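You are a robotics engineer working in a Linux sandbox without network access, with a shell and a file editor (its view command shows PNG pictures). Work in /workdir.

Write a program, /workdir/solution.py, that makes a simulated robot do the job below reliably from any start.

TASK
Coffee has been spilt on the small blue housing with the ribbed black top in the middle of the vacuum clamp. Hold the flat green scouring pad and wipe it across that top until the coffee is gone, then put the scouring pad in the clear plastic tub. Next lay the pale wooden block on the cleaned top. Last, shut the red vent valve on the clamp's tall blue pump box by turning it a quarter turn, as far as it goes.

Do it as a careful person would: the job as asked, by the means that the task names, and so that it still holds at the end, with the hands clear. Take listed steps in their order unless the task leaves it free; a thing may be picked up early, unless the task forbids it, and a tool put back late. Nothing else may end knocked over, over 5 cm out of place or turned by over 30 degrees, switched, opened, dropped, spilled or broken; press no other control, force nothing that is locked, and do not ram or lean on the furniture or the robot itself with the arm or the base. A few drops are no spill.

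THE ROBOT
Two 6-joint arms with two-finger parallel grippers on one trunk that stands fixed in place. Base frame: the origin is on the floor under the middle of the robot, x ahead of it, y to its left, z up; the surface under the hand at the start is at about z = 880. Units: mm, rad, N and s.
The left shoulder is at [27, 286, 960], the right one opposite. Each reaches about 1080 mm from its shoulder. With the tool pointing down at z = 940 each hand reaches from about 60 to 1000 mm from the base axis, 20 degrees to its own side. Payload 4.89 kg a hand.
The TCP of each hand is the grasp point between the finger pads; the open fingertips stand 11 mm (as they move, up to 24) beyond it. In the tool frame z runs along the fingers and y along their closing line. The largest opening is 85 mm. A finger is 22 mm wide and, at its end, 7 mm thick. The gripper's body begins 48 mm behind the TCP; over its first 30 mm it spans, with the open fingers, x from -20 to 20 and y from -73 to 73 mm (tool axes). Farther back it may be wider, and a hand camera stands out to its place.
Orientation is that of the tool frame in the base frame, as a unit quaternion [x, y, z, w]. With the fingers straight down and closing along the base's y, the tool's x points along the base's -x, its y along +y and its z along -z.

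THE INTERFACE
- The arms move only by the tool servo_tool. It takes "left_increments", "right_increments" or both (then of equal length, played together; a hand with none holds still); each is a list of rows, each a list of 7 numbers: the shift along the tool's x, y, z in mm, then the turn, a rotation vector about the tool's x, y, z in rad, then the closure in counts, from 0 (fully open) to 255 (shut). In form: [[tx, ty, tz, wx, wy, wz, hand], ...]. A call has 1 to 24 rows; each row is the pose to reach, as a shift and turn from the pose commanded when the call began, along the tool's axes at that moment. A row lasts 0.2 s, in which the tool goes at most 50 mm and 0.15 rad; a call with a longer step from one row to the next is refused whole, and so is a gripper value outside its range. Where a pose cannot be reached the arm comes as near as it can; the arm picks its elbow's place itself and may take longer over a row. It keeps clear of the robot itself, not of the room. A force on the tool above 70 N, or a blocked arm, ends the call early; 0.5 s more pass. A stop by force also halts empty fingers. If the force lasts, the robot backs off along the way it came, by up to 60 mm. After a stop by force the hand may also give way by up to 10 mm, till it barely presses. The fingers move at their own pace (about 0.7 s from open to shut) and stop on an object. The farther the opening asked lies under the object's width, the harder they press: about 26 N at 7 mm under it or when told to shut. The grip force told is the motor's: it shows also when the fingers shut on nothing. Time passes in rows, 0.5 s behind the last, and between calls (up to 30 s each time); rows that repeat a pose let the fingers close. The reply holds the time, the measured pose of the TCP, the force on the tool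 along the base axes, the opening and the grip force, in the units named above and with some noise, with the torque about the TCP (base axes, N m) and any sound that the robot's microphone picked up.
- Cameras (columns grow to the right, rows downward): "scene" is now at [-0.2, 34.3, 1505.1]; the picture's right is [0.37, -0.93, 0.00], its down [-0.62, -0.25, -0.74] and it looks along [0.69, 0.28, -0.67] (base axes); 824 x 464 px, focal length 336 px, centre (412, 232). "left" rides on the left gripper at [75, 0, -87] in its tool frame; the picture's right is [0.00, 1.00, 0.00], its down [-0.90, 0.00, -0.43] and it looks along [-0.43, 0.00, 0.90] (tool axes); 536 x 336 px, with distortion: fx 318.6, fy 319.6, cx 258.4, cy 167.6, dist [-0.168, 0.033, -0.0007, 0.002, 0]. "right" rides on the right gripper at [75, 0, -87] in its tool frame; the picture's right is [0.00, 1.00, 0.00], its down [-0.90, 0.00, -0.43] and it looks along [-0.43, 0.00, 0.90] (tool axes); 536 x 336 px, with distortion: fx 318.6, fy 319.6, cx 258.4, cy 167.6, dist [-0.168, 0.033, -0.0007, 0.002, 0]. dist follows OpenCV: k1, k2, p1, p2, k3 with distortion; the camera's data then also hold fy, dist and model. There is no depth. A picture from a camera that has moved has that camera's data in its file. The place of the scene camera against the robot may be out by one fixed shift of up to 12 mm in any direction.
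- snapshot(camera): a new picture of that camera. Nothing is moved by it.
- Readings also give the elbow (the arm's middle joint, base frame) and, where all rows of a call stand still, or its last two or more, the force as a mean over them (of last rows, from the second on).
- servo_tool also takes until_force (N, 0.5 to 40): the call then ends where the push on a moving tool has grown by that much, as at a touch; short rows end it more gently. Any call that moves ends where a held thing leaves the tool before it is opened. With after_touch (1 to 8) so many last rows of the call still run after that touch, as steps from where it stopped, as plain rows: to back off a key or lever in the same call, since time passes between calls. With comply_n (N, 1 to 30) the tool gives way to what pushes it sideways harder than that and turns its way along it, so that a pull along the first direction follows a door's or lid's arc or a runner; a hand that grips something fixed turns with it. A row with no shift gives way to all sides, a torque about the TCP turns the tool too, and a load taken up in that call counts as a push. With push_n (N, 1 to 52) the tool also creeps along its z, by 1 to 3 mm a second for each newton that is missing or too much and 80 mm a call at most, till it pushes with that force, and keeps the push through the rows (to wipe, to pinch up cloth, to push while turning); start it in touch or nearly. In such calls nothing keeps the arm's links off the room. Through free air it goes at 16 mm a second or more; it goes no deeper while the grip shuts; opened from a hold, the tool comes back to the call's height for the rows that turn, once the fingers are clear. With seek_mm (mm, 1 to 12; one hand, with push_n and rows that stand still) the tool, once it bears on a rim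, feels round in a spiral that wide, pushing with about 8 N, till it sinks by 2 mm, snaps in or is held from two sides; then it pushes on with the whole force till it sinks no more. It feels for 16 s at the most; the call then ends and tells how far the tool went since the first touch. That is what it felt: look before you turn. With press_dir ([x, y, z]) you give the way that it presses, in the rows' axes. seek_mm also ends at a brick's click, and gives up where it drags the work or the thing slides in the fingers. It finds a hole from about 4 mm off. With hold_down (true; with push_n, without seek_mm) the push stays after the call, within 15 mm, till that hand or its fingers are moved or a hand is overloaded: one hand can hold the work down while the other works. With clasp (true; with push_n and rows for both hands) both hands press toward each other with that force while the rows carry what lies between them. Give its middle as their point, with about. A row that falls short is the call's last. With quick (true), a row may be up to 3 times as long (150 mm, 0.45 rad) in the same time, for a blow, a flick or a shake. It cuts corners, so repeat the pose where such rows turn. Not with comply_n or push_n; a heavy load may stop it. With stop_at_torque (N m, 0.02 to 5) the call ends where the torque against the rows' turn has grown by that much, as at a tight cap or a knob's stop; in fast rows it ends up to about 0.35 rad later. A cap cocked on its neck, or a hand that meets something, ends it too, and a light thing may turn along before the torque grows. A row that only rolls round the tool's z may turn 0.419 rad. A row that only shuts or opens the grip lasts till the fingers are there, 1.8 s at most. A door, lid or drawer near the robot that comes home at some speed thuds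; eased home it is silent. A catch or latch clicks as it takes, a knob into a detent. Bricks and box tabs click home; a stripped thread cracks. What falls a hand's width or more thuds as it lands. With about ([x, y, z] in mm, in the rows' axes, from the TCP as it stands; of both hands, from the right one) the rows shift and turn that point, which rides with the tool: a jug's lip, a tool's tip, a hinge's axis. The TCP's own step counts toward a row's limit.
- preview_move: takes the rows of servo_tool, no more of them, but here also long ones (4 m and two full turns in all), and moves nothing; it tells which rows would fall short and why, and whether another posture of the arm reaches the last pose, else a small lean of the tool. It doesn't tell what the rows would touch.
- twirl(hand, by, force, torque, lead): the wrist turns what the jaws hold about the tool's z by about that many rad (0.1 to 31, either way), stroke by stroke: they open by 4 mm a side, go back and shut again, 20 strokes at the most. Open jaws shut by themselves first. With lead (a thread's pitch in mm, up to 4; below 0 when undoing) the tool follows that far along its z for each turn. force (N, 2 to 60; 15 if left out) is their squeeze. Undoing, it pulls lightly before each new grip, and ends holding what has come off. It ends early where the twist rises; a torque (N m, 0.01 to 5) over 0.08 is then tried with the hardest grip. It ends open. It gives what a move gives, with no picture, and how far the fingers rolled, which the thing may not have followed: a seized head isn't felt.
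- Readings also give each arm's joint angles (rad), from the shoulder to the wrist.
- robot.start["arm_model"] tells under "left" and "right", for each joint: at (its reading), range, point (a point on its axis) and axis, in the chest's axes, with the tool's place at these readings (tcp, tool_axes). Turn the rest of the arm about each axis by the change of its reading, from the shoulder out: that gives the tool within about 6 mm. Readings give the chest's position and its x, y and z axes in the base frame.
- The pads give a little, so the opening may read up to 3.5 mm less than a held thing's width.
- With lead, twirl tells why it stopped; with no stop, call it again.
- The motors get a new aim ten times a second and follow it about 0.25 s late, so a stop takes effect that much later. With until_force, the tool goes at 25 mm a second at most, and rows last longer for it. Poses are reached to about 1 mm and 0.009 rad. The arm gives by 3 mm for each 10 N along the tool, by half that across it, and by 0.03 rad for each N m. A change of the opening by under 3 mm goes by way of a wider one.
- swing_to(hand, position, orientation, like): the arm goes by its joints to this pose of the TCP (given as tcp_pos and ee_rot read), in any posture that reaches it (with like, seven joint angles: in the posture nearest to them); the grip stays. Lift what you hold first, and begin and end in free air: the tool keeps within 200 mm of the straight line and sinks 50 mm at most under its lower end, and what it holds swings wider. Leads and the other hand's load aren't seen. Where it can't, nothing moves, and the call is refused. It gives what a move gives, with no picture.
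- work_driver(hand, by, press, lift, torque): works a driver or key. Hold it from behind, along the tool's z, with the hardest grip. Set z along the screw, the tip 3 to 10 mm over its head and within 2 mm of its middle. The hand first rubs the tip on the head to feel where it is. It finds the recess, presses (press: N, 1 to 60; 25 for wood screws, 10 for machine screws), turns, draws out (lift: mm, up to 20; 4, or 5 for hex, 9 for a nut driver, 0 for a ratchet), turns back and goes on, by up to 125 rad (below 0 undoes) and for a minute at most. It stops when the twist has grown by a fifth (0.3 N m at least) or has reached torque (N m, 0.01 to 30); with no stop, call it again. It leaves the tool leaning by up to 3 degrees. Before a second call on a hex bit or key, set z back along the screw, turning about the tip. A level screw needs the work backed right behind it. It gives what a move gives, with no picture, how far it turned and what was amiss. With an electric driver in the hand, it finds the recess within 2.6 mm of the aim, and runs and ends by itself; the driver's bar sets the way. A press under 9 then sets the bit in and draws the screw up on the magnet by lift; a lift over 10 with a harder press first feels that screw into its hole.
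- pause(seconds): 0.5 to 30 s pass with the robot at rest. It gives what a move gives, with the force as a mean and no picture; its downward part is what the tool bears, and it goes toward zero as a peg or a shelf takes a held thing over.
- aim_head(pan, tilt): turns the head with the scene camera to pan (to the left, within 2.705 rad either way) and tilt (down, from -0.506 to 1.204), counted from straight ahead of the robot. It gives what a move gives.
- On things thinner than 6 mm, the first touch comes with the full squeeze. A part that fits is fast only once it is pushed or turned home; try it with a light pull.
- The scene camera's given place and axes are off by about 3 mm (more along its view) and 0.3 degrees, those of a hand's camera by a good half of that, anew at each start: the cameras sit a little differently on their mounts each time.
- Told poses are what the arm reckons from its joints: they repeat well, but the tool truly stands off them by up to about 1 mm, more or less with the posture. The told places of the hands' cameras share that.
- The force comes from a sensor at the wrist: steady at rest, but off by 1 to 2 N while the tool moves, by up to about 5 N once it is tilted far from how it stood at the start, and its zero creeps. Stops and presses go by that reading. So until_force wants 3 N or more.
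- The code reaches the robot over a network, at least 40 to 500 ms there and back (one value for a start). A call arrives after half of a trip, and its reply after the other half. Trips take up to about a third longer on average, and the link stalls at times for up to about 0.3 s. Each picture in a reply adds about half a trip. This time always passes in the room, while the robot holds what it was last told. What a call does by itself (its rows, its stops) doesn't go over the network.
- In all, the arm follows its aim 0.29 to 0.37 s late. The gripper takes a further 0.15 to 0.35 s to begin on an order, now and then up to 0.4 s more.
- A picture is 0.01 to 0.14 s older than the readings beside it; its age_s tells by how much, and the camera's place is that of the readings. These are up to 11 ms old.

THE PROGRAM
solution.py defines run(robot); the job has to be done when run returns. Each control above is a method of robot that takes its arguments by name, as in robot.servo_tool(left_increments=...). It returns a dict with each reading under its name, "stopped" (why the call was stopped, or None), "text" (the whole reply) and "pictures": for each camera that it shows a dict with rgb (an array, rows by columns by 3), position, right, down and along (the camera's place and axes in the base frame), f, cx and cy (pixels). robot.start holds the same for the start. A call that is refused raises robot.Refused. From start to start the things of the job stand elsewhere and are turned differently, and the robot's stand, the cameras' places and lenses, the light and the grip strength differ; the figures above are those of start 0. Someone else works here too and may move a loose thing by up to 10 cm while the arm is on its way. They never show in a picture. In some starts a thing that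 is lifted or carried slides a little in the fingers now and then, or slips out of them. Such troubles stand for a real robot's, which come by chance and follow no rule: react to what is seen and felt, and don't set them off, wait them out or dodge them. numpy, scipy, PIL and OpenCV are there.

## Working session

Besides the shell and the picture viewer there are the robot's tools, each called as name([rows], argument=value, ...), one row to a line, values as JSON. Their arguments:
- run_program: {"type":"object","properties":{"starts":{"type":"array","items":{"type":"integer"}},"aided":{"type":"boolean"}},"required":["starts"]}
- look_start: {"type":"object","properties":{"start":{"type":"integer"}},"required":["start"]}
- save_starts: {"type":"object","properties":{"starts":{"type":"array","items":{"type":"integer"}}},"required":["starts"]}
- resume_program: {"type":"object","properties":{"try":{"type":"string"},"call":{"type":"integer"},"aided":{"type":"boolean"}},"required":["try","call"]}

Start 0 reads:
t: 0.0
left_tcp_pos: [435.4, 188.4, 1252.3]
left_ee_rot: [0.0, 1.0, -0.001, 0.0]
left_wrist_force: [0.0, 0.0, 0.0]
left_moment: [0.0, 0.0, 0.0]
left_grip_width: 85.1
left_finger_force: 0.1
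left_joint angles: [0.244, -0.131, 0.0, 1.41, 1.279, 1.571, 0.244]
left_elbow: [4.0, 426.9, 1381.0]
right_tcp_pos: [369.7, -119.0, 1260.9]
right_ee_rot: [0.001, 1.0, 0.0, 0.0]
right_wrist_force: [0.0, 0.0, 0.0]
right_moment: [0.0, 0.0, 0.0]
right_grip_width: 85.1
right_finger_force: 0.1
right_joint angles: [0.456, -0.147, 0.0, 1.4, 1.253, 1.571, 0.457]
right_elbow: [0.9, -441.1, 1379.9]
chest position: [-0.0, 0.0, 960.2]
chest axes: [[1.0, 0.0, 0.0], [0.0, 1.0, 0.0], [0.0, 0.0, 1.0]]
head pan, tilt: [0.38, 0.735]
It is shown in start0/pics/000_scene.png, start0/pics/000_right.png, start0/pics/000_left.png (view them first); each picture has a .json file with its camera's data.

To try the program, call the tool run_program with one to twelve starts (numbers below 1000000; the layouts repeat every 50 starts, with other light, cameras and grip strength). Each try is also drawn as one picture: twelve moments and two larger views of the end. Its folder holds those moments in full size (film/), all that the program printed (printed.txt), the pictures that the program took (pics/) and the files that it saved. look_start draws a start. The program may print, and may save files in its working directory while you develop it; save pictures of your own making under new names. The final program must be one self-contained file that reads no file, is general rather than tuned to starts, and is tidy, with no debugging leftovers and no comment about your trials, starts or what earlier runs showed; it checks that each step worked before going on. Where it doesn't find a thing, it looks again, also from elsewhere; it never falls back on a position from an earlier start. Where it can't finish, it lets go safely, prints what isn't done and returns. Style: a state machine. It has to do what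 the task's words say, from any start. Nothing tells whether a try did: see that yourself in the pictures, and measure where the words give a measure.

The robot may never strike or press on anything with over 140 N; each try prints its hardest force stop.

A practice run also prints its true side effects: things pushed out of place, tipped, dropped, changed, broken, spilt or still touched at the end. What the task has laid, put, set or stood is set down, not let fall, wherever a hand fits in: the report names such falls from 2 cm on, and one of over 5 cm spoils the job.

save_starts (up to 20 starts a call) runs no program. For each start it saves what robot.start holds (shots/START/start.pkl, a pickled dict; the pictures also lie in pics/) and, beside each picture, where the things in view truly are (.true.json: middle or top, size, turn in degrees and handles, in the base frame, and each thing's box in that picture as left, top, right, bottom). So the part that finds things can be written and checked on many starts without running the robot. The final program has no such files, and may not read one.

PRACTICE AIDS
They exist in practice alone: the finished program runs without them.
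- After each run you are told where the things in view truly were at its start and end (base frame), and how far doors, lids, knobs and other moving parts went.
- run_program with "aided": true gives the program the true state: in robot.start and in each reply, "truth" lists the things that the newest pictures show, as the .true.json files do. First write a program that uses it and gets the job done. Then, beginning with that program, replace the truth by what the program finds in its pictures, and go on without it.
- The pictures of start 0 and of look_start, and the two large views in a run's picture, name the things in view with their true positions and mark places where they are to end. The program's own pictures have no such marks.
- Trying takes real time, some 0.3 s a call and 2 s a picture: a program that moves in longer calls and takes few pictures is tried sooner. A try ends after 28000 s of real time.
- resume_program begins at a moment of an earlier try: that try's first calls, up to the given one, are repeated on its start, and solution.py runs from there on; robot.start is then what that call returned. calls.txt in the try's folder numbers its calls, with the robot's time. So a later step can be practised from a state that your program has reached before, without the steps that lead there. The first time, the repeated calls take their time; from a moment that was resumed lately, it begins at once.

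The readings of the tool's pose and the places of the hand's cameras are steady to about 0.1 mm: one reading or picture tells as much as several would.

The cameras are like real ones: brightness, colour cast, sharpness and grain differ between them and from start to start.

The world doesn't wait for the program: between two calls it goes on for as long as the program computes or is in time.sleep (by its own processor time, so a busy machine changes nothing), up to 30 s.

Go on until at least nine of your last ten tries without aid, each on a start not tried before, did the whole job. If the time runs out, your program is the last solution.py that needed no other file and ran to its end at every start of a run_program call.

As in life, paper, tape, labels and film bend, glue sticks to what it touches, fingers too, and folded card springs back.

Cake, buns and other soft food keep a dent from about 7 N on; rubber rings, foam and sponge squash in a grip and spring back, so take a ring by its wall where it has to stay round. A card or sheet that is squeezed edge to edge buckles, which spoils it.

```bash
cd /workdir; ls -laR . | head -50; cat start0/pics/*.json; nproc; python3 -c "import cv2, numpy, scipy; print(cv2.__version__, numpy.__version__, scipy.__version__)"
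```

```text
.:
total 16
drwxr-xr-x  4 agent agent 4096 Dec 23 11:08 .
drwxr-xr-x 22 root  root  4096 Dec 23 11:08 ..
drwxr-xr-x  2 agent agent 4096 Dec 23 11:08 pics
drwxr-xr-x  3 agent agent 4096 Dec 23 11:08 start0

./pics:
total 8
drwxr-xr-x 2 agent agent 4096 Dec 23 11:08 .
drwxr-xr-x 4 agent agent 4096 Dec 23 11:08 ..

./start0:
total 12
drwxr-xr-x 3 agent agent 4096 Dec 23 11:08 .
drwxr-xr-x 4 agent agent 4096 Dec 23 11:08 ..
drwxr-xr-x 2 agent agent 4096 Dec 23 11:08 pics

./start0/pics:
total 1088
drwxr-xr-x 2 agent agent   4096 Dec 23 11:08 .
drwxr-xr-x 3 agent agent   4096 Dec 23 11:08 ..
-rw-r--r-- 1 agent agent    270 Jan  1  1970 000_left.json
-rw-r--r-- 1 agent agent 240220 Jan  1  1970 000_left.png
-rw-r--r-- 1 agent agent    271 Jan  1  1970 000_right.json
-rw-r--r-- 1 agent agent 253280 Jan  1  1970 000_right.png
-rw-r--r-- 1 agent agent    194 Jan  1  1970 000_scene.json
-rw-r--r-- 1 agent agent 596239 Jan  1  1970 000_scene.png
{"position": [359.1, 189.1, 1338.7], "right": [-0.001, 1.0, -0.0033], "down": [0.9022, 0.0024, 0.4312], "along": [0.4312, -0.0025, -0.9022], "f": 318.6, "cx": 258.4, "cy": 167.6, "fy": 319.6, "dist": [-0.168, 0.033, -0.0007, 0.002, 0], "model": "radial", "age_s": 0.023}{"position": [295.2, -118.6, 1348.4], "right": [0.0003, 1.0, -0.0027], "down": [0.9027, 0.0008, 0.4302], "along": [0.4302, -0.0025, -0.9027], "f": 318.6, "cx": 258.4, "cy": 167.6, "fy": 319.6, "dist": [-0.168, 0.033, -0.0007, 0.002, 0], "model": "radial", "age_s": 0.047}{"position": [-0.2, 34.3, 1505.1], "right": [0.3711, -0.9286, 0.0], "down": [-0.6228, -0.2489, -0.7417], "along": [0.6887, 0.2753, -0.6707], "f": 336.0, "cx": 412.0, "cy": 232.0, "age_s": 0.039}2
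4.12.0 2.3.5 1.16.1
```

View /workdir/start0/pics/000_scene.png

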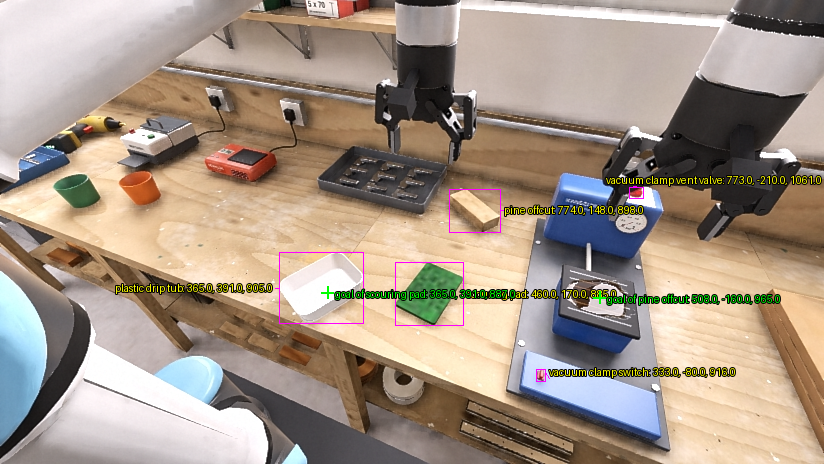

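View /workdir/start0/pics/000_right.png

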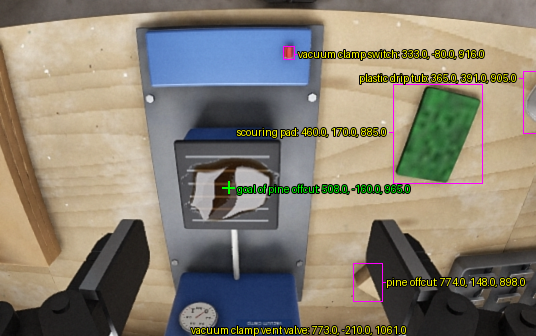

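View /workdir/start0/pics/000_left.png

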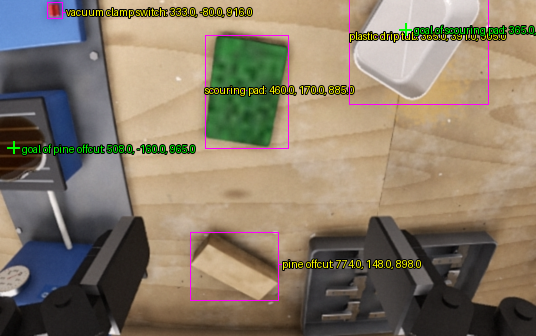

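save_starts(starts=[0,1,2,3,4,5,6,7,8,9,10,11,12,13,14,15,16,17,18,19])

```text
shots/0: start.pkl, pics/000_scene.true.json, pics/000_right.true.json, pics/000_left.true.json
shots/1: start.pkl, pics/000_scene.true.json, pics/000_right.true.json, pics/000_left.true.json
shots/2: start.pkl, pics/000_scene.true.json, pics/000_right.true.json, pics/000_left.true.json
shots/3: start.pkl, pics/000_scene.true.json, pics/000_right.true.json, pics/000_left.true.json
shots/4: start.pkl, pics/000_scene.true.json, pics/000_right.true.json, pics/000_left.true.json
shots/5: start.pkl, pics/000_scene.true.json, pics/000_right.true.json, pics/000_left.true.json
shots/6: start.pkl, pics/000_scene.true.json, pics/000_right.true.json, pics/000_left.true.json
shots/7: start.pkl, pics/000_scene.true.json, pics/000_right.true.json, pics/000_left.true.json
shots/8: start.pkl, pics/000_scene.true.json, pics/000_right.true.json, pics/000_left.true.json
shots/9: start.pkl, pics/000_scene.true.json, pics/000_right.true.json, pics/000_left.true.json
shots/10: start.pkl, pics/000_scene.true.json, pics/000_right.true.json, pics/000_left.true.json
shots/11: start.pkl, pics/000_scene.true.json, pics/000_right.true.json, pics/000_left.true.json
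shots/12: start.pkl, pics/000_scene.true.json, pics/000_right.true.json, pics/000_left.true.json
shots/13: start.pkl, pics/000_scene.true.json, pics/000_right.true.json, pics/000_left.true.json
shots/14: start.pkl, pics/000_scene.true.json, pics/000_right.true.json, pics/000_left.true.json
shots/15: start.pkl, pics/000_scene.true.json, pics/000_right.true.json, pics/000_left.true.json
shots/16: start.pkl, pics/000_scene.true.json, pics/000_right.true.json, pics/000_left.true.json
shots/17: start.pkl, pics/000_scene.true.json, pics/000_right.true.json, pics/000_left.true.json
shots/18: start.pkl, pics/000_scene.true.json, pics/000_right.true.json, pics/000_left.true.json
shots/19: start.pkl, pics/000_scene.true.json, pics/000_right.true.json, pics/000_left.true.json
```

```bash
cd /workdir; ls -R shots/0; cat shots/0/pics/000_scene.true.json; echo; cat shots/0/pics/000_right.true.json; echo; python3 -c "
import pickle
d=pickle.load(open('shots/0/start.pkl','rb'))
for k,v in d.items():
    if k=='pictures':
        for c,p in v.items(): print(c,{a:(b if a!='rgb' else b.shape) for a,b in p.items()})
    else: print(k,':',v)
"
```

```text
shots/0:
pics
start.pkl

shots/0/pics:
000_left.json
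000_left.png
000_left.true.json
000_right.json
000_right.png
000_right.true.json
000_scene.json
000_scene.png
000_scene.true.json
{"time_s": 0.0, "things": [{"name": "scouring pad", "centre": [460.0, 170.0, 885.0], "size": [150.0, 100.0, 9.0], "yaw": 171.0, "tilt": 0, "foot_top_z": [880.0, 889.0], "box": [395, 262, 463, 325]}, {"name": "plastic drip tub", "centre": [365.0, 391.0, 905.0], "size": [160.0, 120.0, 50.0], "yaw": -28.0, "tilt": 0, "foot_top_z": [880.0, 930.0], "box": [279, 252, 363, 323]}, {"name": "pine offcut", "centre": [774.0, 148.0, 898.0], "size": [152.0, 60.0, 36.0], "yaw": -127.0, "tilt": 0, "foot_top_z": [880.0, 916.0], "box": [449, 189, 500, 232]}, {"name": "vacuum clamp pod", "top": [508.0, -160.0, 965.0], "size": [140.0, 140.0], "yaw": -90.0}, {"name": "vacuum clamp vent valve", "centre": [773.0, -210.0, 1061.0], "handles": [[773.0, -210.0, 1069.0]], "moves": "turns", "axis": [0.0, 0.0, -1.0], "pivot": [773.0, -210.0, 1050.0], "now": 90.0, "shut_open": [0.0, 90.0], "box": [629, 187, 643, 198]}, {"name": "vacuum clamp switch", "centre": [333.0, -80.0, 916.0], "handles": [[333.0, -80.0, 921.0]], "moves": "slides", "axis": [0.0, -1.0, 0.0], "now": 0.0, "shut_open": [0.0, 14.0], "box": [536, 369, 545, 381]}]}
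{"time_s": 0.0, "things": [{"name": "scouring pad", "centre": [460.0, 170.0, 885.0], "size": [150.0, 100.0, 9.0], "yaw": 171.0, "tilt": 0, "foot_top_z": [880.0, 889.0], "box": [393, 84, 482, 183]}, {"name": "plastic drip tub", "centre": [365.0, 391.0, 905.0], "size": [160.0, 120.0, 50.0], "yaw": -28.0, "tilt": 0, "foot_top_z": [880.0, 930.0], "box": [523, 71, 548, 133]}, {"name": "pine offcut", "centre": [774.0, 148.0, 898.0], "size": [152.0, 60.0, 36.0], "yaw": -127.0, "tilt": 0, "foot_top_z": [880.0, 916.0], "box": [353, 263, 382, 301]}, {"name": "vacuum clamp pod", "top": [508.0, -160.0, 965.0], "size": [140.0, 140.0], "yaw": -90.0}, {"name": "vacuum clamp vent valve", "centre": [773.0, -210.0, 1061.0], "handles": [[773.0, -210.0, 1069.0]], "moves": "turns", "axis": [0.0, 0.0, -1.0], "pivot": [773.0, -210.0, 1050.0], "now": 90.0, "shut_open": [0.0, 90.0], "box": [191, 354, 212, 362]}, {"name": "vacuum clamp switch", "centre": [333.0, -80.0, 916.0], "handles": [[333.0, -80.0, 921.0]], "moves": "slides", "axis": [0.0, -1.0, 0.0], "now": 0.0, "shut_open": [0.0, 14.0], "box": [283, 46, 294, 59]}]}
stopped : None
text : t: 0.0
left_tcp_pos: [435.4, 188.4, 1252.3]
left_ee_rot: [0.0, 1.0, -0.001, 0.0]
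left_wrist_force: [0.0, 0.0, 0.0]
left_moment: [0.0, 0.0, 0.0]
left_grip_width: 85.1
left_finger_force: 0.1
left_joint angles: [0.244, -0.131, 0.0, 1.41, 1.279, 1.571, 0.244]
left_elbow: [4.0, 426.9, 1381.0]
right_tcp_pos: [369.7, -119.0, 1260.9]
right_ee_rot: [0.001, 1.0, 0.0, 0.0]
right_wrist_force: [0.0, 0.0, 0.0]
right_moment: [0.0, 0.0, 0.0]
right_grip_width: 85.1
right_finger_force: 0.1
right_joint angles: [0.456, -0.147, 0.0, 1.4, 1.253, 1.571, 0.457]
right_elbow: [0.9, -441.1, 1379.9]
chest position: [-0.0, 0.0, 960.2]
chest axes: [[1.0, 0.0, 0.0], [0.0, 1.0, 0.0], [0.0, 0.0, 1.0]]
head pan, tilt: [0.38, 0.735]
t : 0.0
left_tcp_pos : [435.4, 188.4, 1252.3]
left_ee_rot : [0.0, 1.0, -0.001, 0.0]
left_wrist_force : [0.0, 0.0, 0.0]
left_moment : [0.0, 0.0, 0.0]
left_grip_width : 85.1
left_finger_force : 0.1
left_joint angles : [0.244, -0.131, 0.0, 1.41, 1.279, 1.571, 0.244]
left_elbow : [4.0, 426.9, 1381.0]
right_tcp_pos : [369.7, -119.0, 1260.9]
right_ee_rot : [0.001, 1.0, 0.0, 0.0]
right_wrist_force : [0.0, 0.0, 0.0]
right_moment : [0.0, 0.0, 0.0]
right_grip_width : 85.1
right_finger_force : 0.1
right_joint angles : [0.456, -0.147, 0.0, 1.4, 1.253, 1.571, 0.457]
right_elbow : [0.9, -441.1, 1379.9]
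chest position : [-0.0, 0.0, 960.2]
chest axes : [[1.0, 0.0, 0.0], [0.0, 1.0, 0.0], [0.0, 0.0, 1.0]]
head pan, tilt : [0.38, 0.735]
scene {'position': array([-2.0000e-01,  3.4300e+01,  1.5051e+03]), 'right': array([ 0.3711, -0.9286,  0.    ]), 'down': array([-0.6228, -0.2489, -0.7417]), 'along': array([ 0.6887,  0.2753, -0.6707]), 'f': 336.0, 'cx': 412.0, 'cy': 232.0, 'age_s': 0.039, 'rgb': (464, 824, 3)}
right {'position': array([ 295.2, -118.6, 1348.4]), 'right': array([ 3.0e-04,  1.0e+00, -2.7e-03]), 'down': array([9.027e-01, 8.000e-04, 4.302e-01]), 'along': array([ 0.4302, -0.0025, -0.9027]), 'f': 318.6, 'cx': 258.4, 'cy': 167.6, 'fy': 319.6, 'dist': array([-0.168 ,  0.033 , -0.0007,  0.002 ,  0.    ]), 'model': 'radial', 'age_s': 0.047, 'rgb': (336, 536, 3)}
left {'position': array([ 359.1,  189.1, 1338.7]), 'right': array([-0.001 ,  1.    , -0.0033]), 'down': array([0.9022, 0.0024, 0.4312]), 'along': array([ 0.4312, -0.0025, -0.9022]), 'f': 318.6, 'cx': 258.4, 'cy': 167.6, 'fy': 319.6, 'dist': array([-0.168 ,  0.033 , -0.0007,  0.002 ,  0.    ]), 'model': 'radial', 'age_s': 0.023, 'rgb': (336, 536, 3)}
arm_model : {'left': {'at': [0.24365, -0.13142, 0.0, 1.41023, 1.27985, 1.5701, 0.244], 'range': [[-2.96706, 2.96706], [-1.65806, 1.95477], [0.0, 0.0], [0.03491, 2.86234], [-1.15192, 4.76475], [-2.96706, 2.96706], [-3.05433, 3.05433]], 'point': [[60.0, 420.0, 0.0], [26.7, 286.1, 0.0], [26.7, 286.1, 0.0], [4.3, 426.6, 421.3], [368.6, 336.0, 534.2], [338.0, 212.8, 534.2], [435.1, 188.6, 434.3]], 'axis': [[0.0, 0.0, -1.0], [0.2413, 0.9704, 0.0], [0.0, 0.0, 0.0], [0.2413, 0.9704, 0.0], [-0.2413, -0.9704, 0.0], [0.9704, -0.2413, 0.001], [-0.0008, 0.0009, 1.0]], 'slides': [False, False, False, False, False, False, False], 'tcp': [435.2, 188.5, 292.2], 'tool_axes': [[-1.0, -0.0002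, -0.0008], [-0.0002, 1.0, -0.0009], [0.0008, -0.0009, -1.0]]}, 'right': {'at': [0.45553, -0.14573, 0.0, 1.39923, 1.25297, 1.57097, 0.45658], 'range': [[-2.96706, 2.96706], [-1.65806, 1.95477], [0.0, 0.0], [0.03491, 2.86234], [-1.15192, 4.76475], [-2.96706, 2.96706], [-3.05433, 3.05433]], 'point': [[60.0, -420.0, 0.0], [-0.7, -296.1, 0.0], [-0.7, -296.1, 0.0], [1.5, -440.9, 420.5], [335.9, -277.1, 542.8], [280.1, -163.0, 542.8], [369.8, -119.0, 442.8]], 'axis': [[0.0, 0.0, 1.0], [-0.4399, 0.8981, 0.0], [0.0, 0.0, 0.0], [-0.4399, 0.8981, 0.0], [0.4399, -0.8981, 0.0], [-0.8981, -0.4399, 0.0004], [-0.0003, -0.0003, -1.0]], 'slides': [False, False, False, False, False, False, False], 'tcp': [369.8, -119.1, 300.8], 'tool_axes': [[-1.0, 0.0011, 0.0003], [0.0011, 1.0, -0.0003], [-0.0003, -0.0003, -1.0]]}}
```

save_starts(starts=[20,21,22,23,24,25,26,27,28,29,30,31,32,33,34,35,36,37,38,39])

```text
shots/20: start.pkl, pics/000_scene.true.json, pics/000_right.true.json, pics/000_left.true.json
shots/21: start.pkl, pics/000_scene.true.json, pics/000_right.true.json, pics/000_left.true.json
shots/22: start.pkl, pics/000_scene.true.json, pics/000_right.true.json, pics/000_left.true.json
shots/23: start.pkl, pics/000_scene.true.json, pics/000_right.true.json, pics/000_left.true.json
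shots/24: start.pkl, pics/000_scene.true.json, pics/000_right.true.json, pics/000_left.true.json
shots/25: start.pkl, pics/000_scene.true.json, pics/000_right.true.json, pics/000_left.true.json
shots/26: start.pkl, pics/000_scene.true.json, pics/000_right.true.json, pics/000_left.true.json
shots/27: start.pkl, pics/000_scene.true.json, pics/000_right.true.json, pics/000_left.true.json
shots/28: start.pkl, pics/000_scene.true.json, pics/000_right.true.json, pics/000_left.true.json
shots/29: start.pkl, pics/000_scene.true.json, pics/000_right.true.json, pics/000_left.true.json
shots/30: start.pkl, pics/000_scene.true.json, pics/000_right.true.json, pics/000_left.true.json
shots/31: start.pkl, pics/000_scene.true.json, pics/000_right.true.json, pics/000_left.true.json
shots/32: start.pkl, pics/000_scene.true.json, pics/000_right.true.json, pics/000_left.true.json
shots/33: start.pkl, pics/000_scene.true.json, pics/000_right.true.json, pics/000_left.true.json
shots/34: start.pkl, pics/000_scene.true.json, pics/000_right.true.json, pics/000_left.true.json
shots/35: start.pkl, pics/000_scene.true.json, pics/000_right.true.json, pics/000_left.true.json
shots/36: start.pkl, pics/000_scene.true.json, pics/000_right.true.json, pics/000_left.true.json
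shots/37: start.pkl, pics/000_scene.true.json, pics/000_right.true.json, pics/000_left.true.json
shots/38: start.pkl, pics/000_scene.true.json, pics/000_right.true.json, pics/000_left.true.json
shots/39: start.pkl, pics/000_scene.true.json, pics/000_right.true.json, pics/000_left.true.json
```

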